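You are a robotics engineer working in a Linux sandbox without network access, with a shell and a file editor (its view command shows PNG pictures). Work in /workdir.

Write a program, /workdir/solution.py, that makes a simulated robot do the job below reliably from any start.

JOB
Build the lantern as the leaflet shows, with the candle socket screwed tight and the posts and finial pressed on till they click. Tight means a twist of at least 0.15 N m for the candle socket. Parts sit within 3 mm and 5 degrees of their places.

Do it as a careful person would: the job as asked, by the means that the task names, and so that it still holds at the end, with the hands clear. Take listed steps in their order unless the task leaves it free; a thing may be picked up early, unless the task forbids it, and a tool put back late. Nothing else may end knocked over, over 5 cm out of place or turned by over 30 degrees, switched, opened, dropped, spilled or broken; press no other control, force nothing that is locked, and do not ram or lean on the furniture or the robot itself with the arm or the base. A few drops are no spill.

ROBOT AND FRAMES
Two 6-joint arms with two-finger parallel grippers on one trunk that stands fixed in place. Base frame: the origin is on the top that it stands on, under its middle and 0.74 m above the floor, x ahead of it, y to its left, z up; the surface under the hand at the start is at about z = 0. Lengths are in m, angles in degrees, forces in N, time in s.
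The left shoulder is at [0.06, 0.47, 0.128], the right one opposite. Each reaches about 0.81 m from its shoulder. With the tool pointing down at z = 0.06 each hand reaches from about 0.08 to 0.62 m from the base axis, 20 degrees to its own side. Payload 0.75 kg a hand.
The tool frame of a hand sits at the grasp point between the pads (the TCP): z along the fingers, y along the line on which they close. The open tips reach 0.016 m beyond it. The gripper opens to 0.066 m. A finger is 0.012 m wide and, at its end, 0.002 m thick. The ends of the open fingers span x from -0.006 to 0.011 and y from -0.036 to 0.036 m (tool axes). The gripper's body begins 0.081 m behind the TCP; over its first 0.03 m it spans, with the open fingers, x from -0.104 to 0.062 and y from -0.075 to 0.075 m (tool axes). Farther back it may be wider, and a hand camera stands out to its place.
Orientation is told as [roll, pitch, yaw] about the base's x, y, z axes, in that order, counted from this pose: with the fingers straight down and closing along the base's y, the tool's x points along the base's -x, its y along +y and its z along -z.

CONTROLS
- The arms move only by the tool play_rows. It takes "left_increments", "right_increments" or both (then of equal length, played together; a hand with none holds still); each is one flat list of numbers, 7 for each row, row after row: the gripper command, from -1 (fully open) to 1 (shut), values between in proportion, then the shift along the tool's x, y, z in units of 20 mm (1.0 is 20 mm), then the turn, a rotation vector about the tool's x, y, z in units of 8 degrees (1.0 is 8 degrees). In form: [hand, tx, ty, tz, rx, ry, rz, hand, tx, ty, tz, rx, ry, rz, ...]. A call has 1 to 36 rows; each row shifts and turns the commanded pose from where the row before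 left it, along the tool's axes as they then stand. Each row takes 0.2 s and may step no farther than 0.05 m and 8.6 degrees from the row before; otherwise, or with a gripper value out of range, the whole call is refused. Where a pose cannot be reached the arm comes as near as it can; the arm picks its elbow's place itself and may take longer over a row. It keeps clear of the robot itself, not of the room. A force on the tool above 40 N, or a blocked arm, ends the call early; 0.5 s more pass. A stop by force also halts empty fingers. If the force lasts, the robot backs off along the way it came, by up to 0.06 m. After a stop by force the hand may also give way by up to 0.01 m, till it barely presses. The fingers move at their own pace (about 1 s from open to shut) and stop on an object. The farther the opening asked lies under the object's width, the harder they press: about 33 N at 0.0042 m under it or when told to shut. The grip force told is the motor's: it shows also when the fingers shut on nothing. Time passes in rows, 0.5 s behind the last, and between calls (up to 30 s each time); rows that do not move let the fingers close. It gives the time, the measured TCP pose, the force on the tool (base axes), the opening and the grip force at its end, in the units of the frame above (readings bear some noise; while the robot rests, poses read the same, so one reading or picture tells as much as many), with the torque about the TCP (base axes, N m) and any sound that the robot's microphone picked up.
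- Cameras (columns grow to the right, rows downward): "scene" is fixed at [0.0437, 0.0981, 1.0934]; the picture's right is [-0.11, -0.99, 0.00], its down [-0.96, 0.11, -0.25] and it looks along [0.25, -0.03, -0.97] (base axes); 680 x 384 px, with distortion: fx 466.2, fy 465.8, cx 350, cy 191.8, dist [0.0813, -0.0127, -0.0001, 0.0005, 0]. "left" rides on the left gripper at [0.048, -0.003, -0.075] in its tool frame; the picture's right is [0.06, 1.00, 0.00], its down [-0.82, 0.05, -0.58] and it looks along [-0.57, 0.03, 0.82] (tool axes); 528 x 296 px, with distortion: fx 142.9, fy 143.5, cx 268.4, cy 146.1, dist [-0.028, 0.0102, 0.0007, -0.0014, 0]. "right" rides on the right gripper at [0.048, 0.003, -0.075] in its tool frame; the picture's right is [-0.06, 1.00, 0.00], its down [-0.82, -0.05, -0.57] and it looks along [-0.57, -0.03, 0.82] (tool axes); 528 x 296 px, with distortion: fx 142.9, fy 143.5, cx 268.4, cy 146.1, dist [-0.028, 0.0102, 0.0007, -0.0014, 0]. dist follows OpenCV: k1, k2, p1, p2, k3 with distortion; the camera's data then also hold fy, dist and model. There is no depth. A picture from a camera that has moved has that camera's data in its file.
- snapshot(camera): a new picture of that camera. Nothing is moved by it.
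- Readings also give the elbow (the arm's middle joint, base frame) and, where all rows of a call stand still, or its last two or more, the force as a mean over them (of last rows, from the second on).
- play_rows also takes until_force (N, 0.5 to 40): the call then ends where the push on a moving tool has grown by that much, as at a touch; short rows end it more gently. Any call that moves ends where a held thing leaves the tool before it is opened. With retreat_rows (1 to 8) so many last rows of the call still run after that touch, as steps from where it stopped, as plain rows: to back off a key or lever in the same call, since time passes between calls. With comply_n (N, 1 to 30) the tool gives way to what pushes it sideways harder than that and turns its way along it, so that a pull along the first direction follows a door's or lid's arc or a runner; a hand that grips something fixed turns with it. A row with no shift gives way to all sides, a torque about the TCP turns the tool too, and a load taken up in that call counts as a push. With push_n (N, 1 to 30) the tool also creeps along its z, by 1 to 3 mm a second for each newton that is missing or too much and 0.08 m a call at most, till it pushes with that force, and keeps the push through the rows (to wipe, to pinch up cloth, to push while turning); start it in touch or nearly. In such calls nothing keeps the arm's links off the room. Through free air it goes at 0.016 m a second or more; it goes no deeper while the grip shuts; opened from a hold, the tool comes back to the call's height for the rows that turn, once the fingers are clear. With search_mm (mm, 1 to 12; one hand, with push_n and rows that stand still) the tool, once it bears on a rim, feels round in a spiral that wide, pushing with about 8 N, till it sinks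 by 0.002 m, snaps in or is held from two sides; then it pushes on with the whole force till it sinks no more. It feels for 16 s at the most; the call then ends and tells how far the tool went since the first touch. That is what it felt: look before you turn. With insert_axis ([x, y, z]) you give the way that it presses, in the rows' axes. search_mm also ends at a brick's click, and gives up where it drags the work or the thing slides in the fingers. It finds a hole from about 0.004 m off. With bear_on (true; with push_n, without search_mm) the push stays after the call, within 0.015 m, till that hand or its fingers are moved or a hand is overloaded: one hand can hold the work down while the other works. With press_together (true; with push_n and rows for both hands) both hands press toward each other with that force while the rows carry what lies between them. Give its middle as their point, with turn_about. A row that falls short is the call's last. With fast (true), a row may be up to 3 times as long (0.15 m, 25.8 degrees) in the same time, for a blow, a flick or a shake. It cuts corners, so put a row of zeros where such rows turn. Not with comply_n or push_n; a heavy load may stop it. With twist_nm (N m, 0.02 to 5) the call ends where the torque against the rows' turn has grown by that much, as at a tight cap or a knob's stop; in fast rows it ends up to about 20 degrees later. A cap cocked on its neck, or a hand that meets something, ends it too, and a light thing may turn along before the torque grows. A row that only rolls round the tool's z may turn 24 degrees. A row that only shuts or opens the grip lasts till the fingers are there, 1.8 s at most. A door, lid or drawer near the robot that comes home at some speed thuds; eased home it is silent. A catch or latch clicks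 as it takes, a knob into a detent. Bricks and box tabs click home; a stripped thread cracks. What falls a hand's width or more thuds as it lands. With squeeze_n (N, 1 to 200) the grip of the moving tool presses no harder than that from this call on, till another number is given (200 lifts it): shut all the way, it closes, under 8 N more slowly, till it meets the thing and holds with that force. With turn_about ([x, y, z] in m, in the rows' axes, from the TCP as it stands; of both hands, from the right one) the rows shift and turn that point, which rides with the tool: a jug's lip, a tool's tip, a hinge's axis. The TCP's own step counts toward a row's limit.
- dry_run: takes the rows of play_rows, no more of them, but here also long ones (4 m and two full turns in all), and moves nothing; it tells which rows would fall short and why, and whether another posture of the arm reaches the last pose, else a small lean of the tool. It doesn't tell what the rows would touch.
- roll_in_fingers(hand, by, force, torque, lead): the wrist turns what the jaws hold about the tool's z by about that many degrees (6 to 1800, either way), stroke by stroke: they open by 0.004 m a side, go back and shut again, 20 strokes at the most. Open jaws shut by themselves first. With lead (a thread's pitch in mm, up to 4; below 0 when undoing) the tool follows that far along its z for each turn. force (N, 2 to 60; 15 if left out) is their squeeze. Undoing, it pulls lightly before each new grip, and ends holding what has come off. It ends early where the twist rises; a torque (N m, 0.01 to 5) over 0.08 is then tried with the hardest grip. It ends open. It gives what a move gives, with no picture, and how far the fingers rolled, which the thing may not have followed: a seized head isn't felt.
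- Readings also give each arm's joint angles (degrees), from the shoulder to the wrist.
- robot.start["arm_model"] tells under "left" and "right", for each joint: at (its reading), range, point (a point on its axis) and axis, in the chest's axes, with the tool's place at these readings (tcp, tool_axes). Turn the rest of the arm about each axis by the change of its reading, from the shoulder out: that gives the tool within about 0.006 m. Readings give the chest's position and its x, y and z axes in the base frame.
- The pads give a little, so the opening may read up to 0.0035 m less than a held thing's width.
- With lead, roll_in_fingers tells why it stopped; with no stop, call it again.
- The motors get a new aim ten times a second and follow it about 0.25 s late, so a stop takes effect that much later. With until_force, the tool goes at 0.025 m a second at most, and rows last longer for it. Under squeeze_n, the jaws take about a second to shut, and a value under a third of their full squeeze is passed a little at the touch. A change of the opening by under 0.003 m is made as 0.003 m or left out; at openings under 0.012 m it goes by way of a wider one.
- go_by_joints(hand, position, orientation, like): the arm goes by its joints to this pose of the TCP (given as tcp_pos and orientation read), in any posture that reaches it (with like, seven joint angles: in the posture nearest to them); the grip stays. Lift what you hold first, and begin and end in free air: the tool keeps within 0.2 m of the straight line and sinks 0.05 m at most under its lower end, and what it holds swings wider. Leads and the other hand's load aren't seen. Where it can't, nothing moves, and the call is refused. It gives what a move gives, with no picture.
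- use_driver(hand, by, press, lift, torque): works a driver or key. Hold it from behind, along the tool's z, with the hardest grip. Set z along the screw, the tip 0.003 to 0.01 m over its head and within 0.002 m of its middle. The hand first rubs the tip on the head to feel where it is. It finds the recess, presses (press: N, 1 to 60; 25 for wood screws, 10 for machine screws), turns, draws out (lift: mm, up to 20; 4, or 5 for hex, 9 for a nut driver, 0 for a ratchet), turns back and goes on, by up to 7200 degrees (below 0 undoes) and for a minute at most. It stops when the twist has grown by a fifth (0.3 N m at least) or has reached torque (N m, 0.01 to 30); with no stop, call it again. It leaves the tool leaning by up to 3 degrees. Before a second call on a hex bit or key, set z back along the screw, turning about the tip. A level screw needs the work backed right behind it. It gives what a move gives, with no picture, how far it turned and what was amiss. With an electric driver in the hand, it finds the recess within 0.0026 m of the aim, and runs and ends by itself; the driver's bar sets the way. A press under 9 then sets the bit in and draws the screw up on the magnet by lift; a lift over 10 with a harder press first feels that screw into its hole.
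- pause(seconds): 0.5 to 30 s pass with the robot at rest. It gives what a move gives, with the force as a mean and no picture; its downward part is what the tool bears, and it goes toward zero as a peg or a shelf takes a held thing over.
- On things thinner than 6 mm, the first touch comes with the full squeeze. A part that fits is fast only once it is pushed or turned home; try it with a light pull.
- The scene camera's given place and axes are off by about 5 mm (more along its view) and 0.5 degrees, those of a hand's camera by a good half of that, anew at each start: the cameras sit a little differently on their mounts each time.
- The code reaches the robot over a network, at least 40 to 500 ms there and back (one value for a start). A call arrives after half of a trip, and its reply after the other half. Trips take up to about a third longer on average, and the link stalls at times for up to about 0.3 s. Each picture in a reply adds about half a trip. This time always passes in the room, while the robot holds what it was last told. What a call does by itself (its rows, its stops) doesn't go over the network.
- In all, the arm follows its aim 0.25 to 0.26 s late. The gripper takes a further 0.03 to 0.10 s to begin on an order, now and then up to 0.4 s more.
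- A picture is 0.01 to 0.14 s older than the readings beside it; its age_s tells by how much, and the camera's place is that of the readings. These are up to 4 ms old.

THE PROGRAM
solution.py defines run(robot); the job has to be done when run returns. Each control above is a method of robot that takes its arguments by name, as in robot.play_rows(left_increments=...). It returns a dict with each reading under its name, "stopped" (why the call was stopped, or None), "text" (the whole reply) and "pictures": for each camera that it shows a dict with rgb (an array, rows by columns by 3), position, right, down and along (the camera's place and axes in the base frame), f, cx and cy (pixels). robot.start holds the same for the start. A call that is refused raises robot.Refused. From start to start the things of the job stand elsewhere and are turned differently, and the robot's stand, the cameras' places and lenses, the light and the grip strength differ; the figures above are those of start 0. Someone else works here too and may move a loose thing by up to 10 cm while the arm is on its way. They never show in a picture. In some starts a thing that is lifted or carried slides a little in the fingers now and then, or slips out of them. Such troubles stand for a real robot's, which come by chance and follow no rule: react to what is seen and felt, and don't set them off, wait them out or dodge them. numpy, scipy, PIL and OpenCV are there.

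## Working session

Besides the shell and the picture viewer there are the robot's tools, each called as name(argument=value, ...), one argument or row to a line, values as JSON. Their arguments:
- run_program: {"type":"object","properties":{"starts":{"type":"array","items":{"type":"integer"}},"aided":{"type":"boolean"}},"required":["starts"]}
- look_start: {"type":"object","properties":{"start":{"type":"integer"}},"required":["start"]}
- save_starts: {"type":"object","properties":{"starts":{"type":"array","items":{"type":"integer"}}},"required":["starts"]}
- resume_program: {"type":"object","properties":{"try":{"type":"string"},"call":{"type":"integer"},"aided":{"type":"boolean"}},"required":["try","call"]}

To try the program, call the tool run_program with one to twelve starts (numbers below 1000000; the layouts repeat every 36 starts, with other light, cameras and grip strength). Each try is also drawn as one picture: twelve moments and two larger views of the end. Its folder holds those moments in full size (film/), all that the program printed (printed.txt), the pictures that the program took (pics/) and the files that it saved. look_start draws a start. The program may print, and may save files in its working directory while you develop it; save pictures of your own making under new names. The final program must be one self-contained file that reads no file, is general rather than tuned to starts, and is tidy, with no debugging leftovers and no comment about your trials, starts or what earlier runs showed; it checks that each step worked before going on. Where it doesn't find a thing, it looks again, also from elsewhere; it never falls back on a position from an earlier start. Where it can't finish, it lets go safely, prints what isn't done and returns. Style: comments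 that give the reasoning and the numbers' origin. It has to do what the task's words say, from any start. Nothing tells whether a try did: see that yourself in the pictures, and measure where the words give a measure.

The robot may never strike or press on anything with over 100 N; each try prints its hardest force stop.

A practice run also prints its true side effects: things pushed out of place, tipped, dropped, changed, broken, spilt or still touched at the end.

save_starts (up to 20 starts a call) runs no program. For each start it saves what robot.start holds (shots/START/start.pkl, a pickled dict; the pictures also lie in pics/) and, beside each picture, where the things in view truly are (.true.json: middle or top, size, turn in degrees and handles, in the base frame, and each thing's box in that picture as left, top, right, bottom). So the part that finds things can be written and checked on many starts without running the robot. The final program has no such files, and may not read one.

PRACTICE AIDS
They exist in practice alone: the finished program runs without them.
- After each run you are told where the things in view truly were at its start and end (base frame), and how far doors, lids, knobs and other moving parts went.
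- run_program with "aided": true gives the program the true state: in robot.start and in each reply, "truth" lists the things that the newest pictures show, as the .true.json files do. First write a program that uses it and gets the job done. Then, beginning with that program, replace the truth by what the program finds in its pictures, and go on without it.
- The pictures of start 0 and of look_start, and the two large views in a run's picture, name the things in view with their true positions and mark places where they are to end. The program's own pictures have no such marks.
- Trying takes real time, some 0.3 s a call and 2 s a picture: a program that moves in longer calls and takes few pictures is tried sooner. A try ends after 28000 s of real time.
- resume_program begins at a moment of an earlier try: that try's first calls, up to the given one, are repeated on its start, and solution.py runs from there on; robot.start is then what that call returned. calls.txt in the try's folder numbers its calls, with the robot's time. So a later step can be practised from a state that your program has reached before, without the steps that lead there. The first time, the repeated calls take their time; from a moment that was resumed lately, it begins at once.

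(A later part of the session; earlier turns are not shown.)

```bash
cd /workdir; cat src/60_find.py; cat src/50_plan.py | head -110
```

```text
# ---------------------------------------------------------------------------------- finding things

TABLE = np.array([(-0.06, -0.58), (0.60, 0.72)])    # corners of the top, as far as the arms work on it
BACK = np.array([(0.36, -0.12), (0.60, 0.30)])      # the part of it, along the wall, where the leaflet can lean
FURNITURE = 4       # mm by which the shapes of the leaflet and the shelves may be wrong
MOVED = 0.12        # how far from its place a thing is looked for first: it may be moved by 10 cm


def area_round(point, reach):
    return np.clip(point[:2] + reach * np.array([[-1], [1]]), *TABLE)


class Search:
    """Looks for a body, with all that rides on it, in one picture."""

    def __init__(self, world, picture, body):
        self.world, self.picture, self.body = world, picture, body
        self.family = world.family(body)
        # Pixels that show other known things, or lie on the picture's border, are covered.
        camera = world.camera(picture.camera)[0]
        columns, rows = np.meshgrid(*(np.arange(1, size, 3) for size in picture.size))
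        rays = picture.rays(np.c_[columns.ravel(), rows.ravel()]) @ camera[:3, :3].T
        self.others = world.scene(without=[member for member, _ in self.family] + world.lost())
        mask = np.isfinite(first_hits(self.others, camera[:3, 3], rays)[0]).reshape(rows.shape)
        mask[[0, -1]], mask[:, [0, -1]] = True, True
        mask = cv2.resize(mask.astype(np.uint8), None, fx=3, fy=3, interpolation=cv2.INTER_NEAREST)
        self.covered = cv2.dilate(mask, np.ones((5, 5), np.uint8))
        # Most of the rest of the top is bare, which gives the table's colour in this light.
        tint, top = picture.tints(0.8), picture.pixels(carry(inverse(camera), grid(TABLE, 0.01)))[None]
        bare = sample(tint, top)[sample(self.covered, top, cv2.INTER_NEAREST) == 0]
        self.tint = tint - np.median(bare if len(bare) else tint.reshape(-1, 3), axis=0).astype(np.float32)

    def judge(self, frame, shifts):
        """The best few (likeness, pose) among a pose's shifts. A few edges weed out most of them."""
        camera = self.world.camera(self.picture.camera)[0]
        edges = Edges(self.picture, camera, [(member.shape, local) for member, local in self.family], frame, [], -120)
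        if np.sum(~edges.crease) < 10:
            return []
        edges.keep(self.world.random.permutation(len(edges)))
        for count, kept in ((16, 80), (120, 3)):
            some = copy.copy(edges)
            some.keep(slice(count))
            pixels = self.picture.pixels(some.seen + (shifts @ camera[:3, :3])[:, None])
            score = some.likeness(self.tint, self.covered, pixels, 1.6, strict=self.body.rough < FURNITURE)
            best = np.argsort(-score)[:kept]
            shifts, score = shifts[best], score[best]
        return [(value, pose(shift) @ frame) for value, shift in zip(score, shifts)]

    def merit(self, share):
        """How well the body matches where it is, from 0 to 1, given the share of its edges that fit."""
        return share * sum(score for score, _ in self.judge(self.body.local, np.zeros((1, 3))))

    def scan(self, area, rest, period):
        """Slides the outline over an area of the table in all its turns; the best places come first.
        It is drawn anew for each tile, as it changes with the angle of view."""
        eye, radius = self.world.camera(self.picture.camera)[0][:3, 3], self.body.shape.radius
        tile = min(0.22 if self.picture.camera == "scene" else 0.1, (area[1] - area[0]).max())
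        found = []
        for centre in grid(area, tile):
            pixel = np.linalg.norm(centre - eye) / self.picture.focal[0]
            shifts = grid(np.array([[-1, -1], [1, 1]]) * tile / 2, max(min(1.8 * pixel, radius / 7), 1.5 * MM))
            # From one turn to the next, the rim moves by some 6 px.
            for towards in np.arange(0, period + 1e-6, np.clip(6 * pixel / radius, 7 * DEG, 30 * DEG)):
                found += self.judge(pose(centre, turn(2, towards)) @ rest, shifts)
        return [frame for score, frame in sorted(found, key=lambda entry: -entry[0]) if score > 0.07]

    def candidates(self, area, rest, period, refuted):
        """The best few places that differ from each other and from refuted ones, and are not taken up."""
        def among(frame, others, distance, angle):
            return any(np.less(miss(frame, other), (distance, angle)).all() for other in others)

        chosen, middle = [], self.body.shape.corners.mean(axis=0, keepdims=True)
        for frame in self.scan(area, rest, period):
            if (len(chosen) < 8 and not among(frame, chosen, 12 * MM, 20 * DEG) and not among(frame, refuted, 25 * MM, 50 * DEG)
                    and (self.body.large or gaps_to(self.others, carry(frame, middle), 0.01)[0] > -5 * MM)):
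                chosen.append(frame)
        return chosen

    def place(self, area, rests, merit, refuted=(), least=MATCH):
        """Fits the body at the best places in turn and leaves it at the best of them, if enough of its
        edges match there and the match has some merit (1 is perfect). Tells whether it did. The first
        way to rest is the likely one; unlike ones have more look-alikes than cases, and count half."""
        world, body = self.world, self.body
        before = best = world.save()
        merit /= 2 if body.large else 1     # more of a large thing is hidden, and little resembles it
        for frames in [self.candidates(area, *rest, refuted) for rest in rests]:
            for frame in frames:
                odds = 1 if abs(frame[2, 2] - rests[0][0][2, 2]) < 0.4 else 0.5
                world.restore(before)
                world.spot(body, frame, doubt(6, 0.05, np.clip(0.4 / body.shape.radius, 4, 15), 0.3), self.picture.camera)
                share = world.observe(self.picture, body, whole=True, least=least) or 0
                value = odds * self.merit(share)
                if share >= least and value > merit:
                    best, merit = world.save(), value
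        world.restore(best)
        return best is not before


class Eyes:
    """Takes the pictures, and moves idle hands to where they see what is wanted."""

    def __init__(self, robot, world, arms, things):
        self.robot, self.world, self.arms = robot, world, arms
        self.things = things        # what stands on the table at first, large things before small
        self.confirmed = {}         # what a hand has seen from close by, with the merit of its best view
        self.upset = set()          # what may have fallen over
        self.fingers = world.add("fingers", None)

    def snapshot(self, camera):
        picture = Picture(camera, self.robot.snapshot(camera=camera)["pictures"][camera])
        if camera in HANDS:
            self.world.read_joints(camera, solve(camera, picture.given @ inverse(self.world.seat[camera])))
        return picture

    def see_fingers(self, picture):
        world, hand = self.world, picture.camera
        self.fingers.shape = finger_shape(world.width[hand])
        world.put(self.fingers, np.eye(4), doubt(0.25, 0.15, 0.15), hand)
        world.observe(picture, self.fingers, arms=[OTHER[hand]])
        self.fingers.local = None

    def look(self, hand, *bodies, jump=4, anew=None):
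        """Takes a picture and learns from the bodies in it; tells how well each one matched. Any of
        them may have crept a little since it was last seen, or jumped."""
        world, picture, shares = self.world, self.snapshot(hand), {}
        for body in dict.fromkeys(bodies):
            if body is None or not body.known or body.fast:
                continue
            if body.parent == hand and body.slender:
                shares[body] = world.observe(picture, body)
            else:
                world.loosen(body, 0.3 * body.give)
                shares[body] = world.track(picture, body, jump)
            if miss(world.pose(body), world.camera(hand)[0])[0] > 0.36:
                continue
            if body.parent is None and not body.large:
                shares[body] = self.scrutinise(picture, body, shares[body], body is anew)
            elif seen(shares[body]):
                self.confirmed.setdefault(body, 0)
        return shares

    def scrutinise(self, picture, body, share, anew):
        """The few edges of a small thing may match by chance, so its colours have to agree as well. From
        afar its two ends are easily mixed up, so it may be searched for anew round its place; a new
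        pose then has to beat the best view so far of the old one. Returns the share that matched."""
        search = Search(self.world, picture, body)
        merit = max(search.merit(share), self.confirmed.get(body, 0)) if seen(share) else 0
        if anew and search.place(area_round(body.local[:3, 3], 0.045), self.rests_near(body), max(merit + 0.05, 0.2)):
            share = self.world.observe(picture, body)
            merit = search.merit(share or 0)
        if merit > 0.2:
            self.confirmed[body] = merit
        return share

    def standing(self, large=False):
        return [body for body in self.things if body.known and body.parent is None and (body.large or not large)]

    def peer(self, marks, hands=HANDS, across=None, rises=(35, 50, 65)):
        """Takes the free hand that does it best to look at some points; tells which, if either can."""
        world = self.world
        views = [(*lookout(world, hand, marks, across=across, rises=rises), hand) for hand in hands if not world.load(hand)]
        for _, tool, hand in sorted(views, key=lambda view: view[0]):
            if tool is not None:
                with contextlib.suppress(NoWay):
                    self.arms.park(OTHER[hand])
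                    self.arms.opening[hand] = OPEN
                    self.arms.visit(hand, tool)
                    return hand
        return None

    def marks(self, body):
        return load_balls(body.shape, self.world.pose(body))[:, :3]

    def confirm(self, body, camera=None):
        """Has a hand check a thing's place from close by, each time across the last hand's view."""
        self.confirmed.pop(body, None)
        for _ in range(2):
            across = heading(self.world.pose(camera)[:3, 1]) + np.pi / 2 if camera in HANDS else None
            camera = self.peer(self.marks(body), across=across)
            if camera:
                self.look(camera, *self.standing(large=True), body.root, body, *self.standing(), anew=body)
            if body in self.confirmed:
                return True
        return False

    def rests_near(self, body):
        """A large thing with its load looks different from each side; it is taken to have been
        turned by less than 45 degrees. A small one rests as it did, unless it may have fallen over."""
        rests = body.rests
        if body.known and body.parent is None and body.large:
            return [(pose(axes=turn(2, -45 * DEG) @ body.local[:3, :3]), 90 * DEG)]
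        if body.known:
            rests = sorted(rests, key=lambda rest: abs(rest[0][2, 2] - self.world.pose(body)[2, 2]))
        return rests if body in self.upset or body.parent else rests[:1]

    def views(self, near):
        """Cameras with the areas to search in their pictures: from above first, then with the hands
        all over the table, beginning near a point and with what is hidden from above."""
        def remote(spot):
            cell = grid(area_round(spot, 0.1), 0.025)
            cell = cell[gaps_to(things, cell + 0.01 * UP, 0.02) > 0.015] + 0.02 * UP
            return np.linalg.norm(spot[:2] - near[:2]) - 0.015 * len(cell) * hidden(things, eye, cell)

        for area in (area_round(near, MOVED), TABLE):
            for hand in HANDS:
                self.arms.park(hand)
            yield "scene", area
        things, eye = self.world.scene(without=self.world.lost()), self.world.camera("scene")[0][:3, 3]
        for spot in sorted(grid(TABLE, 0.19), key=remote):
            hand = self.peer(grid(area_round(spot, 0.06), 0.06), rises=(50, 65, 80))
            if hand:
                self.look(hand, *self.standing(large=True))
                yield hand, area_round(spot, 0.13)

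    def lose(self, body, area):
        """Forgets where a thing is. Until it is found, the arms keep above all of an area."""
        height = max(carry(local, member.shape.corners)[:, 2].max() for member, local in self.world.family(body))
        body.haze = Shape().fills((area[1] - area[0]) / 2 / MM, 0, height / MM, at=area.mean(axis=0) / MM)
        body.local = None

    def find(self, body):
        """Makes sure of a thing's place, or else searches for it until a hand confirms a new one."""
        world, refuted, last = self.world, [], (body.parent, body.local)
        near, rests, area = np.append(TABLE.mean(axis=0), 0), self.rests_near(body), TABLE
        if body.known:
            world.loosen(body, 3 * body.give)
            near = world.pose(body)[:3, 3]
            area = area_round(near, MOVED + body.shape.radius)
            if self.confirm(body):
                return
        self.lose(body, area)
        try:
            for camera, region in self.views(near) if rests else ():
                if Search(world, self.snapshot(camera), body).place(region, rests, 0.15, refuted):
                    if self.confirm(body, camera):
                        return
                    refuted.append(body.local)
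                    self.lose(body, area)
            raise Trouble(f"the {body.name} is nowhere to be seen")
        except Trouble:
            body.parent, body.local = last
            self.upset.add(body)
            raise

    def overlook(self, leaflet, shelves, merit):
        """Searches one picture from above for all that is not found yet. Small things have look-alikes,
        and have to show the given merit; the furniture is partly out of view, and needs few edges."""
        world, picture = self.world, self.snapshot("scene")
        if not leaflet.known:
            Search(world, picture, leaflet).place(BACK, leaflet.rests, 0.06, least=0.3)
        if leaflet.known and not shelves.known:
            # The leaflet leans in the gap between the shelves.
            area = leaflet.local[1, 3] * np.array([0, 1]) + [(0.46, -0.06), (0.58, 0.06)]
            Search(world, picture, shelves).place(area, shelves.rests, 0.06, least=0.3)
        for body in self.things:
            if not body.known:
                Search(world, picture, body).place(TABLE, body.rests[:1], merit)

    def survey(self, base, leaflet, shelves):
        """Finds everything, and calibrates both arms on the base, whose square shows it best."""
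        for hand in HANDS:
            self.see_fingers(Picture(hand, self.robot.start["pictures"][hand]))
        for body in self.things:
            if not body.known:
                self.lose(body, TABLE)
        # At first the arms hide much, and then only a clear match counts.
        self.overlook(leaflet, shelves, 0.4)
        for hand in HANDS:
            self.arms.park(hand)
        self.overlook(leaflet, shelves, 0.15)
        if not shelves.known:
            raise Trouble("the leaflet and the shelves cannot be made out")
        if not base.known:
            self.find(base)
        for hand, (across, rise) in itertools.product(HANDS, ((0, 55), (90, 40), (45, 70))):
            if self.peer(self.marks(base), [hand], across * DEG, (rise, rise + 12)):
                if not seen(self.look(hand, *self.standing(large=True))[base]):
                    self.find(base)
        for body in self.things:
            if body not in self.confirmed:
                self.find(body)

    def check_table(self):
        """Looks from above whether one of the large things has been moved, as the arms might run into it."""
        world, picture = self.world, self.snapshot("scene")
        for body in self.standing(large=True):
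            share = world.track(picture, body, 6, whole=True)
            if share is not None and share < MATCH:
                Search(world, picture, body).place(area_round(body.local[:3, 3], MOVED), self.rests_near(body), 0.2, least=0.65)
# ---------------------------------------------------------------------------------- choosing grips

Plan = collections.namedtuple("Plan", "cost hand grip goal")
# grips: (cost, tool pose on the part); width: of the part between the pads; opening: of the fingers
# round it; squeeze in N; lift: what frees it from where it stands; stroke: its way into its place;
# others: handlings that only serve to get it out of a tight spot.
Handling = collections.namedtuple("Handling", "grips width opening squeeze lift stroke others")
ALL_ROUND = np.arange(24) * 15 * DEG
SQUARE = np.arange(4) * 90 * DEG
STANDOFF = 50 * MM      # how far over a grip the free travel ends: the fingers then clear every part
HOVER = 25 * MM         # and how far over the start of a stroke


def pinches(point, depth, headings, leans, cost=0.0, middle=2.5):
    """Grips with the fingertips so many mm past a point. The fingers' middle lies 2.5 mm along the tool's x."""
    return [(cost, pose(np.array(point) * MM, tool_axes(towards, lean * DEG)) @ pose(np.array([-middle, 0, depth - 16]) * MM))
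            for towards in headings for lean in leans]


def pane_grips():
    """On the top border, best in its middle, where the pane hangs straight."""
    return sum((pinches((along, 0, 119), 11, SQUARE[::2], range(-40, 71, 10), abs(along) / 40)
                for along in (0, 14, -14, 26, -26)), [])


def frame_grips():
    """Across a bar, as deep as the table allows."""
    grips = []
    for side, along, lean in itertools.product(SQUARE, (0, 18, -18), range(-35, 56, 10)):
        low = 2.2 + 5 * np.cos(lean * DEG) + 5 * abs(np.sin(lean * DEG))
        grips += [(cost, pose(axes=turn(2, side)) @ grip)
                  for cost, grip in pinches((along, 56, low), 5, SQUARE[::2], [lean], abs(along) / 30)]
    return grips


def handling(grips, width, spare, squeeze, lift, stroke, *others):
    return Handling(grips, width * MM, min((width + 2 * spare) * MM, OPEN), squeeze, lift * MM, stroke * MM, others)


def by_the_ends(length):
    """For a lying part: this turns the hand by a right angle against a grip on its sides."""
    grips = [(1.0, pose(np.array([0, 0, length / 2]) * MM, turn(0, 90 * DEG)) @ grip)
             for _, grip in pinches((0, 0, 0), 6, SQUARE[::2], range(-60, 61, 10))]
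    return handling([(cost, pose(axes=turn(2, side)) @ grip) for cost, grip in grips for side in SQUARE[1::2]],
                    length, 7, 15, 25, 0)


# Grips that lean by 45 degrees or so on a lying part lean as much the other way once it stands.
# Thin tin and wax get a light squeeze.
DISH = handling(pinches((0, 0, 11), 8.3, ALL_ROUND, (0, 12, -12, 24)), 53.5, 7, 6, 25, 17)
SOCKET = handling(pinches((0, 0, 29), 8, ALL_ROUND, range(-135, 136, 9)), 28.5, 7, 200, 30, 12, by_the_ends(38.5))
# Screwing turns the hand round its own axis, which has to be the socket's.
SCREWING = handling(pinches((0, 0, 30), 9, ALL_ROUND, [0], middle=0), 28.5, 7, 200, 0, 0)
CANDLE = handling(pinches((0, 0, 44), 11, ALL_ROUND, range(-90, 91, 10)), 20, 8, 15, 25, 20)
POST = handling(pinches((0, 0, 114), 14, SQUARE, range(-90, 91, 10)), 23, 6, 200, 30, 15)
PANE = handling(pane_grips(), 4, 7, 200, 40, 131)
FRAME = handling(frame_grips(), 32, 7, 200, 25, 12)
ROOF = handling(pinches((0, 0, 60), 8, ALL_ROUND, range(-30, 61, 10)), 32, 7, 200, 25, 13)
FINIAL = handling(pinches((0, 0, 19.4), 8, ALL_ROUND, range(-90, 91, 6)), 28, 7, 200, 30, 12, by_the_ends(34))


def turned(frame, headings, cost=0.0):
    """Places that differ by a turn about the upright."""
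    return [(cost, pose(frame[:3, 3], turn(2, towards) @ frame[:3, :3])) for towards in headings]


def strain(room, tools, heights, passing=()):
    """A cost for each tool pose, also raised by some heights: 0 where the joints and the gaps are
    roomy, growing as either gets tight, infinite where it cannot be done. Some more heights may be
    passed on the way in, and count only for their gaps."""
    _, first, back = np.unique(tools.reshape(-1, 16).round(4) + 0.0, axis=0, return_index=True, return_inverse=True)
    distinct = tools.reshape(-1, 4, 4)[first]
    joints = np.array([room.world.joints_for(room.hand, raised(distinct, height)) for height in heights])
    spare = joint_room(joints).min(axis=0)
    # The fingers must close about level, and the wrist must not have to swing over on the way up.
    spare[(np.abs(distinct[:, 2, 1]) > 0.4) | (np.abs(joints[-1] - joints[0]).max(axis=1) > 70 * DEG)] = -1
    for barred in room.world.barred[room.hand]:
        spare[(np.abs(joints - barred).max(axis=2) < 12 * DEG).any(axis=0)] = -1
    gap = np.where(spare > -2 * DEG, 0.05, -1.0)
    for rows in [*joints, *(room.world.joints_for(room.hand, raised(distinct, height)) for height in passing)]:
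        some = np.flatnonzero(gap > -2 * MM)
        if len(some):
            gap[some] = np.minimum(gap[some], room.clearance(rows[some]))
    cost = (np.maximum(1 - spare / (10 * DEG), 0) * 1.5 + np.maximum(-spare / DEG, 0) * 2
            + np.maximum(1 - gap / (15 * MM), 0) + np.maximum(1 - gap / (5 * MM), 0) * 4 + np.maximum(-gap / MM, 0) * 3
            + np.square(joints[0][:, [3, 5]] / (170 * DEG)).sum(axis=1) * 0.4)
    # A stretched arm is sluggish and turns each move's noise into a wide swing of elbow and wrist.
    cost += np.maximum((75 * DEG - joints[:, :, 2].min(axis=0)) / (25 * DEG), 0) ** 2
    return np.where(gap > -2 * MM, cost, np.inf)[back.ravel()].reshape(tools.shape[:-2])


def slant(tools):
    """Upright fingers see and press best. Leaning ones do better with the camera under them, and
    they lean sideways only where nothing else will do."""
    lean = np.arccos(np.clip(-tools[..., 2, 2], -1, 1)) / (40 * DEG)
    return lean**2 * np.where(tools[..., 2, 0] > 0, 0.75, 0.5) + 8 * np.abs(tools[..., 2, 1])


def taking(world, hand, how, frames):
    """The cost of each grip on a part at each of some poses."""
    costs, grips = (np.array(column) for column in zip(*how.grips))
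    tools = np.array(frames)[:, None] @ grips
    room = Room(world, hand, world.scene(()), arm_balls(how.opening, settled=True))
    return costs + slant(tools) + strain(room, tools, STANDOFF * np.array([0, 0.2, 0.5, 1]), [1.6 * STANDOFF])


def placing(world, hand, part, how, grips, goals):
    """The cost of each (cost, pose) goal with each grip."""
    costs, frames = (np.array(column) for column in zip(*goals))
    tools = frames[:, None] @ grips
```

```bash
cd /workdir; cat src/50_plan.py | tail -n +111; cat src/20_shapes.py
```

```text
    room = Room(world, hand, world.scene((), [part]), arm_balls(how.opening, settled=True))
    return costs[:, None] + slant(tools) + strain(room, tools, (0, how.stroke, max(how.stroke + HOVER, STANDOFF)))


def choose(world, part, how, goals, starts=None):
    """The hand, the grip and the goal's number that take a part to one of its goals with the least
    strain: one plan for each pose that it might start from, or for the one that it has."""
    starts = [world.pose(part)] if starts is None else starts
    plans = [Plan(np.inf, None, None, None)] * len(starts)
    for hand in HANDS:
        first = taking(world, hand, how, starts)
        usable = np.flatnonzero(np.isfinite(first).any(axis=0))
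        if len(usable):
            grips = np.array([how.grips[index][1] for index in usable])
            second = placing(world, hand, part, how, grips, goals)
            for start, costs in enumerate(first[:, usable] + second.min(axis=0)):
                best = costs.argmin()
                if costs[best] < plans[start].cost:
                    plans[start] = Plan(costs[best], hand, grips[best], second[:, best].argmin())
    return plans


def free_spots(world, part, count=8):
    """Spots of bare table, spread out, on which a part can be set down for a change of grip."""
    spots = grid(np.array([(0.1, -0.3), (0.46, 0.42)]), 0.02)
    gaps = gaps_to(world.scene((), [part]), spots + 0.01 * UP, 0.2)
    merit = np.minimum(gaps - part.shape.radius, 0.06) - 0.1 * np.linalg.norm(spots - (0.27, 0.05, 0), axis=1)
    merit[gaps < part.shape.radius + 0.015] = -np.inf
    chosen = []
    while len(chosen) < count and np.isfinite(merit.max()):
        chosen.append(spots[merit.argmax()])
        merit[np.linalg.norm(spots - chosen[-1], axis=1) < 0.07] = -np.inf
    return chosen


def viewpoints(world, hand, point, ranges, rises):
    """Tool poses all round a point whose camera has it just past the fingertips, with their headings."""
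    tools, headings = [], []
    for towards, distance, rise in itertools.product(ALL_ROUND, ranges, rises):
        axes = tool_axes(towards, (68 - rise) * DEG)
        sight = turn(2, towards) @ turn(1, rise * DEG)[:, 0]
        tools.append(pose(point - distance * sight - axes @ world.seat[hand][:3, 3], axes))
        headings.append(towards)
    return np.array(tools), np.array(headings)


def lookout(world, hand, marks, busy=(), across=None, ranges=(0.2, 0.25, 0.3), rises=(12, 25, 40)):
    """A pose from which a hand sees some points well, clear of the other arm where it is and at
    some poses to come; if a heading is given, it looks across that. Returns a cost and the pose."""
    other = OTHER[hand]
    worker = [world.arm(other, world.joints_for(other, tool)) for tool in busy]
    room = Room(world, hand, world.scene([other] if busy else []) + sum(worker, []), arm_balls(OPEN))
    middle = marks.mean(axis=0)
    tools, headings = viewpoints(world, hand, middle, ranges, rises)
    joints = world.joints_for(hand, tools)
    cost = strain(room, tools, [0]) + np.linalg.norm(tools[:, :3, 3] - middle, axis=1) * 6
    cost += np.minimum(np.abs(joints - world.joints[hand]).sum(axis=1) / (120 * DEG), 0.6)
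    if across is not None:
        cost += np.cos(headings - across) ** 2 * 1.5
    screens = world.scene([other] if busy else [])
    best = np.inf, None
    for index in np.argsort(cost)[:40]:
        if cost[index] >= best[0]:
            break
        eye = (tools[index] @ world.seat[hand])[:3, 3]
        total = cost[index] + 4 * (hidden(screens, eye, marks, 0.03) + max(1 - room.clearance(joints[index])[0] / 0.03, 0))
        if total < best[0]:
            best = total, tools[index]
    return best


# Where each part belongs, in the frame of what carries it.
DISH_PLACE = pose((0, 0, BASE_TOP))
SOCKET_START = pose((0, 0, BASE_TOP + 5 * MM))      # on the start of the thread
SOCKET_PLACE = pose((0, 0, BASE_TOP + 2 * MM))      # three turns of 1 mm farther down, on the dish
CANDLE_PLACE = pose((0, 0, 19 * MM))
POST_PLACES = [pose((POST_OFFSET * x, POST_OFFSET * y, BASE_TOP)) for x, y in CORNERS]
PANE_PLACES = [pose(axes=turn(2, side)) @ pose((POST_OFFSET, 0, BASE_TOP), turn(2, 90 * DEG)) for side in SQUARE]
FRAME_PLACE = pose((0, 0, BASE_TOP + 130 * MM))
ROOF_PLACE = pose((0, 0, 0.8 * MM))
FINIAL_PLACE = pose((0, 0, 67.5 * MM))
# The leaflet's order of the panes, and their order round the lantern, anticlockwise from above.
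PANES = ("green", "blue", "red", "yellow")
PANES_ROUND = ("red", "yellow", "blue", "green")
# ---------------------------------------------------------------------------------- shapes

class Shape:
    """Convex pieces, each of one material. Sizes are given in mm."""

    def __init__(self, creases=False):
        self.creases = creases      # whether edges within one material show well enough to use
        self.planes, self.materials, self.corners, self.radius = [], [], np.zeros((0, 3)), 0.0
        self.lines, self.rings, self.cones = [], [], []
        self.bulk = []              # (middle, half sizes) of what the arms have to keep clear of

    def piece(self, material, corners):
        corners = np.asarray(corners, float) * MM
        planes = ConvexHull(corners).equations
        self.planes.append(planes[np.unique(planes.round(5), axis=0, return_index=True)[1]])
        self.materials.append(MATERIALS.index(material))
        self.corners = np.vstack([self.corners, corners])
        self.radius = np.linalg.norm(self.corners, axis=1).max()
        return self

    def box(self, material, half, low, high, at=(0, 0), top=None):
        """A block, or with the half sizes of its top a stump of a pyramid."""
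        signs = np.array([(1, 1), (-1, 1), (-1, -1), (1, -1)])
        foot = np.c_[signs * half + at, [low] * 4]
        head = np.c_[signs * (half if top is None else top) + at, [high] * 4]
        self.lines += list(zip(head * MM, np.roll(head, 1, 0) * MM))
        if high - low > 0.5:        # anything thinner is a mark on a face: a hole or a groove
            self.lines += list(zip(foot * MM, np.roll(foot, 1, 0) * MM)) + list(zip(foot * MM, head * MM))
        return self.piece(material, np.vstack([foot, head]))

    def lathe(self, material, profile, at=(0, 0)):
        """A turned piece from (radius, height) pairs, bottom up."""
        around = np.arange(16) * np.pi / 8
        for (r0, z0), (r1, z1) in zip(profile, profile[1:]):
            if z1 > z0:
                self.piece(material, [(at[0] + r * np.cos(a), at[1] + r * np.sin(a), z)
                                      for r, z in ((r0, z0), (r1, z1)) for a in around])
            if z1 - z0 > 0.5:
                self.cones.append(np.array([*at, r0, z0, r1, z1]) * MM)
        flat = profile[-1][1] - profile[0][1] <= 0.5
        for r, z in profile[-1 if flat else 0:]:
            ring = np.array([*at, r, z]) * MM
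            self.rings = [other for other in self.rings if np.abs(other - ring).max() > 0.2 * MM] + [ring]
        return self

    def bowl(self, material, section):
        """A hollow turned wall from its section: inner foot, inner rim, outer rim, outer foot."""
        for start in np.arange(16) * np.pi / 8:
            self.piece(material, [(1.01 * r * np.cos(a), 1.01 * r * np.sin(a), z)
                                  for r, z in section for a in (start, start + np.pi / 8)])
        self.rings += [np.array([0, 0, r, z]) * MM for r, z in section[2:]]
        self.cones.append(np.array([0, 0, *section[3], *section[2]]) * MM)
        return self

    def fills(self, half, low, high, at=(0, 0)):
        """Room that the shape takes up: a block, or for a single half size a cylinder."""
        self.bulk.append((np.array([*at, (low + high) / 2]) * MM, np.append(half, (high - low) / 2) * MM))
        return self

    def padded(self, margin):
        self.bulk = [(middle, half + margin) for middle, half in self.bulk]
        return self

    def outline(self, eye, step):
        """Points about a step apart on all edges as seen from the eye, with their directions and
        the number of the line, or quarter of a ring, that each lies on."""
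        lines = list(self.lines)
        for x, y, r0, z0, r1, z1 in self.cones:
            off = eye[:2] - (x, y)
            cosine = (r0 + (r1 - r0) * (eye[2] - z0) / (z1 - z0)) / (np.hypot(*off) + 1e-9)
            if abs(cosine) < 1:
                for a in heading(off) + np.arccos(cosine) * np.array([1, -1]):
                    lines.append([np.array([x + r * np.cos(a), y + r * np.sin(a), z])
                                  for r, z in ((r0, z0), (r1, z1))])
        points, directions, numbers = [], [], []
        for a, b in lines:
            count = int(np.clip(np.linalg.norm(b - a) / step, 1, 40))
            points.append(a + (np.arange(count)[:, None] + 0.75) / (count + 0.5) * (b - a))
            directions.append(np.tile(unit(b - a), (count, 1)))
            numbers.append(np.full(count, 4 * len(numbers)))
        for x, y, r, z in self.rings:
            count = int(np.clip(2 * np.pi * r / step, 6, 90))
            a = np.arange(count) * 2 * np.pi / count
            points.append(np.c_[x + r * np.cos(a), y + r * np.sin(a), np.full(count, z)])
            directions.append(np.c_[-np.sin(a), np.cos(a), np.zeros(count)])
            numbers.append(4 * len(numbers) + np.arange(count) * 4 // count)
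        return np.vstack(points), np.vstack(directions), np.concatenate(numbers)

    def cast(self, eye, rays, shrink=0.0):
        """Distance along each ray to the first piece (infinite for none), and its material."""
        depth, material = np.full(len(rays), np.inf), np.zeros(len(rays), int)
        for planes, kind in zip(self.planes, self.materials):
            height = planes[:, :3] @ eye + planes[:, 3] + shrink
            slope = rays @ planes[:, :3].T
            crossing = -height / np.where(np.abs(slope) < 1e-9, 1e-9, slope)
            enter = np.where(slope < -1e-9, crossing, 0).max(axis=1)
            leave = np.where(slope < -1e-9, np.inf, crossing).min(axis=1)
            hit = (enter < leave) & (enter < depth)
            depth[hit], material[hit] = enter[hit], kind
        return depth, material


# How each material looks: mean and spread of log green, log red/green and log green/blue, with
# the table's own colour taken off. "robot" is never trusted as a backdrop.
PALETTE = {
    "table": ((0.00, 0.00, 0.00), (0.22, 0.03, 0.07)),
    "mahogany": ((-1.10, 0.47, 0.16), (0.30, 0.12, 0.14)),
    "hole": ((-2.30, 0.40, -0.05), (0.40, 0.22, 0.16)),
    "pine": ((-0.38, 0.22, 0.35), (0.32, 0.07, 0.11)),
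    "groove": ((-1.30, 0.32, 0.44), (0.45, 0.11, 0.19)),
    "oak": ((-0.80, 0.31, 0.30), (0.55, 0.08, 0.13)),
    "brass": ((-0.70, 0.31, 0.76), (0.40, 0.09, 0.26)),
    "brass wall": ((-0.95, 0.36, 0.62), (0.55, 0.12, 0.33)),      # mirrors what is round it
    "tin": ((-0.20, 0.02, 0.00), (0.38, 0.06, 0.14)),
    "tin wall": ((-0.55, 0.04, 0.04), (0.35, 0.04, 0.09)),
    "wax": ((-0.02, 0.00, -0.01), (0.25, 0.04, 0.09)),
    "lit wax": ((0.20, -0.01, -0.06), (0.15, 0.04, 0.07)),
    "red": ((-1.50, 1.30, 0.08), (0.42, 0.30, 0.13)),
    "green": ((-0.60, -0.60, 0.62), (0.36, 0.22, 0.20)),
    "blue": ((-1.08, -0.30, -0.78), (0.28, 0.18, 0.18)),
    "yellow": ((-0.21, 0.17, 1.12), (0.24, 0.07, 0.26)),
    "red glass": ((-1.60, 1.03, 0.07), (0.75, 0.55, 0.16)),
    "green glass": ((-0.80, -0.10, 0.36), (0.50, 0.26, 0.28)),
    "blue glass": ((-1.25, 0.00, -0.48), (0.58, 0.20, 0.35)),
    "yellow glass": ((-0.55, 0.34, 1.09), (0.20, 0.09, 0.48)),
    "shelf": ((-0.70, 0.38, 0.65), (0.45, 0.08, 0.20)),
    "paper": ((0.05, -0.01, -0.14), (0.20, 0.03, 0.05)),
    "finger": ((-1.60, 0.00, -0.10), (0.35, 0.10, 0.15)),
    "print": ((-0.87, 0.15, 0.24), (0.45, 0.25, 0.16)),
    "robot": ((0.00, 0.00, 0.00), (9.00, 9.00, 9.00)),
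}
MATERIALS = list(PALETTE)
MEANS, SPREADS = np.array(list(PALETTE.values())).transpose(1, 0, 2)
# In shade the table gets darker and warmer, much like brass or wood; this is a usual measure of it.
SHADE = 0.5 * np.array([-1, 0.16, 0.28])
MOTLEY = ("print", "red glass", "green glass", "blue glass", "yellow glass")

# The parts, measured in the hand cameras' pictures. Each stands upright on its origin, as it does
# in the lantern, except that a post's origin is at its shoulder, over the tenon.
BASE_TOP, POST_OFFSET = 36 * MM, 55 * MM
CORNERS = ((1, 1), (-1, 1), (-1, -1), (1, -1))


def base_shape(step=18, top=36, stud=2.9, tip=49.4, half=78, hole=7.6, at=55):
    shape = Shape().box("mahogany", half, step, top).box("print", 84, 0, step - 3).box("mahogany", 84, step - 3, step)
    for x, y in CORNERS:
        shape.box("hole", hole, top, top + 0.05, at=(at * x, at * y))
    return shape.lathe("brass", [(stud, top), (stud, tip), (1.5, 52)]).fills((84, 84), 0, 36).fills(3, 36, 52)


def dish_shape(foot=24.1, rim=27.7, high=11, wall=1.3, floor=1.8, inner=22.9, hole=3.6):
    shape = Shape(creases=True).lathe("tin", [(inner, floor - 0.4), (inner, floor)])
    shape.bowl("tin wall", [(inner, floor), (rim - wall, high), (rim, high), (foot, 0)])
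    return shape.lathe("table", [(hole, floor), (hole, floor + 0.05)]).fills(27.5, 0, 12)


def socket_shape(stem=8.9, neck=14.2, shoulder=18.9, cup=14.4, high=38.5, bore=10.7):
    shape = Shape().lathe("brass wall", [(stem, 0), (stem, neck), (cup, shoulder), (cup, high - 0.1)])
    shape.lathe("brass", [(cup, high - 0.1), (cup, high)]).lathe("groove", [(bore, high), (bore, high + 0.05)])
    return shape.fills(14.3, 18, 39).fills(9, 0, 18)


def candle_shape(radius=9.8, high=57):
    shape = Shape().lathe("wax", [(radius, 0), (radius, high - 0.1)])
    return shape.lathe("lit wax", [(radius, high - 0.1), (radius, high)]).fills(10, 0, 61)


def post_shape(half=11.5, high=130.1, peg=4.2, tip=141.7, groove=2.6):
    shape = Shape(creases=True).box("pine", half, 0, high).box("pine", 6.5, -14, 0)
    shape.box("groove", (half + 0.05, groove), 0.1, high - 8).box("groove", (groove, half + 0.05), 0.1, high - 8)
    # The grooves run out into funnels, so their ends show no edge.
    shape.lines = [(a, b) for a, b in shape.lines if a[2] != b[2] or a[2] not in (0.1 * MM, (high - 8) * MM)]
    return shape.lathe("pine", [(peg, high), (peg, high + 5), (1.5, tip)]).fills((11.5, 11.5), 0, 130).fills(5, -14, 141)


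def pane_shape(colour, half=47.8, thick=1.95, high=127.8, border=10.8):
    shape = Shape().box(colour + " glass", (half - border, 0.6), border, high - border)
    for side in (1, -1):
        shape.box(colour, (border / 2, thick), 0, high, at=(side * (half - border / 2), 0))
    shape.box(colour, (half - border, thick), 0, border).box(colour, (half - border, thick), high - border, high)
    return shape.fills((48, 2), 0, 128)


def frame_shape(outer=71.8, inner=40.2, high=12.8, hole=5.4):
    shape = Shape()
    middle, bar = (outer + inner) / 2, (outer - inner) / 2
    for side in (1, -1):
        for half, at in (((outer, bar), (0, side * middle)), ((bar, inner), (side * middle, 0))):
            shape.box("mahogany", half, 0, high, at).fills(half, 0, high, at)
    for x, y in CORNERS:
        shape.lathe("hole", [(hole, high), (hole, high + 0.05)], at=(55 * x, 55 * y))
    return shape


def roof_shape(eaves=66, low=12, ridge=16, high=48, chimney=15.9, cap=67.5, pin=3.7, lip=38):
    shape = Shape(creases=True).box("tin", eaves, low, high, top=ridge).box("tin", lip, 0, low)
    shape.lathe("tin", [(chimney, high), (chimney, cap)]).lathe("brass", [(pin, cap), (pin, 75), (1.2, 79)])
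    for half, bottom in ((66, 12), (53, 21), (41, 30), (28, 39)):
        shape.fills((half, half), bottom, bottom + 9)
    return shape.fills((lip, lip), 0, 12).fills(16, 48, 68).fills(4, 68, 79)


def finial_shape(collar=10.7, neck=12, belly=13.8, waist=19.4, upper=10.7, shoulder=29.1, crown=2, high=34):
    profile = [(collar, 0), (collar, neck), (belly, waist), (upper, shoulder), (crown, high)]
    return Shape().lathe("red", profile).fills(14, 0, 34)


def holder_shape(long=108, wide=24.3, step=6, high=24):
    return Shape().box("oak", (108, 30), 0, step).box("oak", (long, wide), step, high).fills((108, 30), 0, 24)


def rack_shape(step=8, high=34, cheek=6.0, half=39):
    shape = Shape().box("oak", (40, 90), 0, step)
    for slot, side in itertools.product(PANE_SLOTS, (1, -1)):
        shape.box("oak", (half, cheek / 2), step, high, at=(0, slot / MM + side * (2.5 + cheek / 2)))
    return shape.fills((40, 90), 0, 34)


def shelves_shape(gap=260, wide=421, deep=215, high=115, slab=14):
    """The two shelves at the back of the table; the origin lies midway between their fronts."""
    shape = Shape().fills((20, 900), 0, 900, at=(deep + 30, 0))     # the wall behind them
    for side in (1, -1):
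        at = (deep / 2, side * (gap + wide / 2))
        shape.box("shelf", (deep / 2, wide / 2), high - slab, high, at).fills((deep / 2, wide / 2), 0, high, at)
        for y in np.linspace(gap + 7, gap + wide - 7, 4):
            shape.box("shelf", (deep / 2 - 2, 6), 0, high - slab, at=(deep / 2, side * y))
        shape.fills((45, 140), high, high + 85, at=(105, side * (gap + 280)))   # their tins
    return shape


def leaflet_shape(half=210, high=305):
    return Shape().box("paper", (1, half), 0, high).fills((30, half), 0, high, at=(28, 0))


# Where the posts stand along their holder's x and the panes along their rack's y.
POST_SLOTS = np.array([-84, -28, 28, 84]) * MM
PANE_SLOTS = np.array([-69, -23, 23, 69]) * MM


def finger_shape(width, tip=16, near=8.3, far=-1.5, root=-28, flare=7.6, slope=25, side=19.8):
    """The two fingers' sharp edges in the tool frame, which show where the hand camera sits."""
    shape = Shape()
    for s in (1, -1):
        def at(x, y, z):
            return np.array([x, s * (width / MM / 2 + y), z])
        a, b, c, d = at(near, 0, tip), at(far, 0, tip), at(root, flare, -55), at(side, slope, -40)
        shape.piece("finger", [a, b, c, d, at(near, 1.5, tip), at(far, 1.5, tip), at(root, slope, -55)])
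        shape.lines += [(a * MM, b * MM), (b * MM, (b + 0.85 * (c - b)) * MM),
                        (at(near, 1.5, tip) * MM, (0.4 * at(near, 1.5, tip) + 0.6 * d) * MM)]
    return shape


ARM_GAP = 12 * MM       # extra room round an arm: between two arms the errors of both add up


@functools.lru_cache(None)
def hand_shape(width):
    """What the hand hides, with a millimetre or two to spare."""
    shape = Shape()
    for s in (1, -1):
        for sections in (((17.5, -5.5, 7, -0.7, 4), (-40, -25, 20, -0.7, 27), (-58, -33, 22, -0.7, 28)),
                         ((-38, -30, 22, 2, 27), (-47, -33, 29.5, 2, 27.5), (-57, -33, 29.5, 2, 27.5),
                          (-80, -33, 20, 2, 28))):
            shape.piece("robot", [(x, s * (width / MM / 2 + y), z) for z, x0, x1, y0, y1 in sections
                                  for x in (x0, x1) for y in (y0, y1)])
    for half, low, high, x in (((28, 80), -98, -74, -6), ((44, 44), -225, -95, 0), ((40, 30), -138, -88, -80)):
        shape.box("robot", half, low, high, at=(x, 0)).fills(half, low, high, at=(x, 0))
    reach = width / MM / 2
    shape.fills((14, reach + 14), -15, 17).fills((30, reach + 27), -75, -15)
    return shape.fills((22, 14), -110, -66, at=(42, 0)).padded(ARM_GAP)


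def limb_shapes():
    """Upper arm and forearm, each in its own frame, stout enough to cover their motors."""
    upper, fore = Shape(), Shape()
    for limb, half, low, high, x in ((upper, (35, 55), -30, 320, 0), (upper, (60, 55), 260, 345, 35),
                                     (fore, (35, 55), -30, 90, 0), (fore, (30, 30), 90, 210, 0),
                                     (fore, (40, 45), 200, 335, 0)):
        limb.box("robot", half, low, high, at=(x, 0)).fills(half, low, high, at=(x, 0))
    return upper.padded(ARM_GAP), fore.padded(ARM_GAP)


def stand_shape():
    """The arms' feet, the pole between them with its head, and the wall on the right, in the base frame."""
    shape = Shape().lathe("robot", [(58, 0), (58, 30), (40, 90)]).fills(58, 0, 90)
    shape.piece("robot", [(x + dx, y, z) for x, z in ((0, 60), (-165, 565)) for dx in (-22, 22) for y in (-20, 20)])
    for y in (470, -470):
        shape.lathe("robot", [(105, 0), (105, 15), (70, 15), (60, 130)], at=(60, y))
        # The robot itself keeps its hands this far from the feet, as dry_run tells.
        shape.box("robot", (60, 45), 0, 50, at=(-60, y)).fills(112, 0, 88, at=(60, y)).fills(64, 0, 155, at=(60, y))
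    shape.box("robot", (38, 52), 660, 720, at=(-115, 0)).box("robot", (22, 20), 550, 740, at=(-160, 0))
    for z in range(90, 600, 85):
        shape.fills((38, 22), z, z + 85, at=((18 - z) / 3.06, 0))
    return shape.fills((70, 55), 600, 750, at=(-130, 0)).fills((900, 20), 0, 900, at=(0, -790))
```

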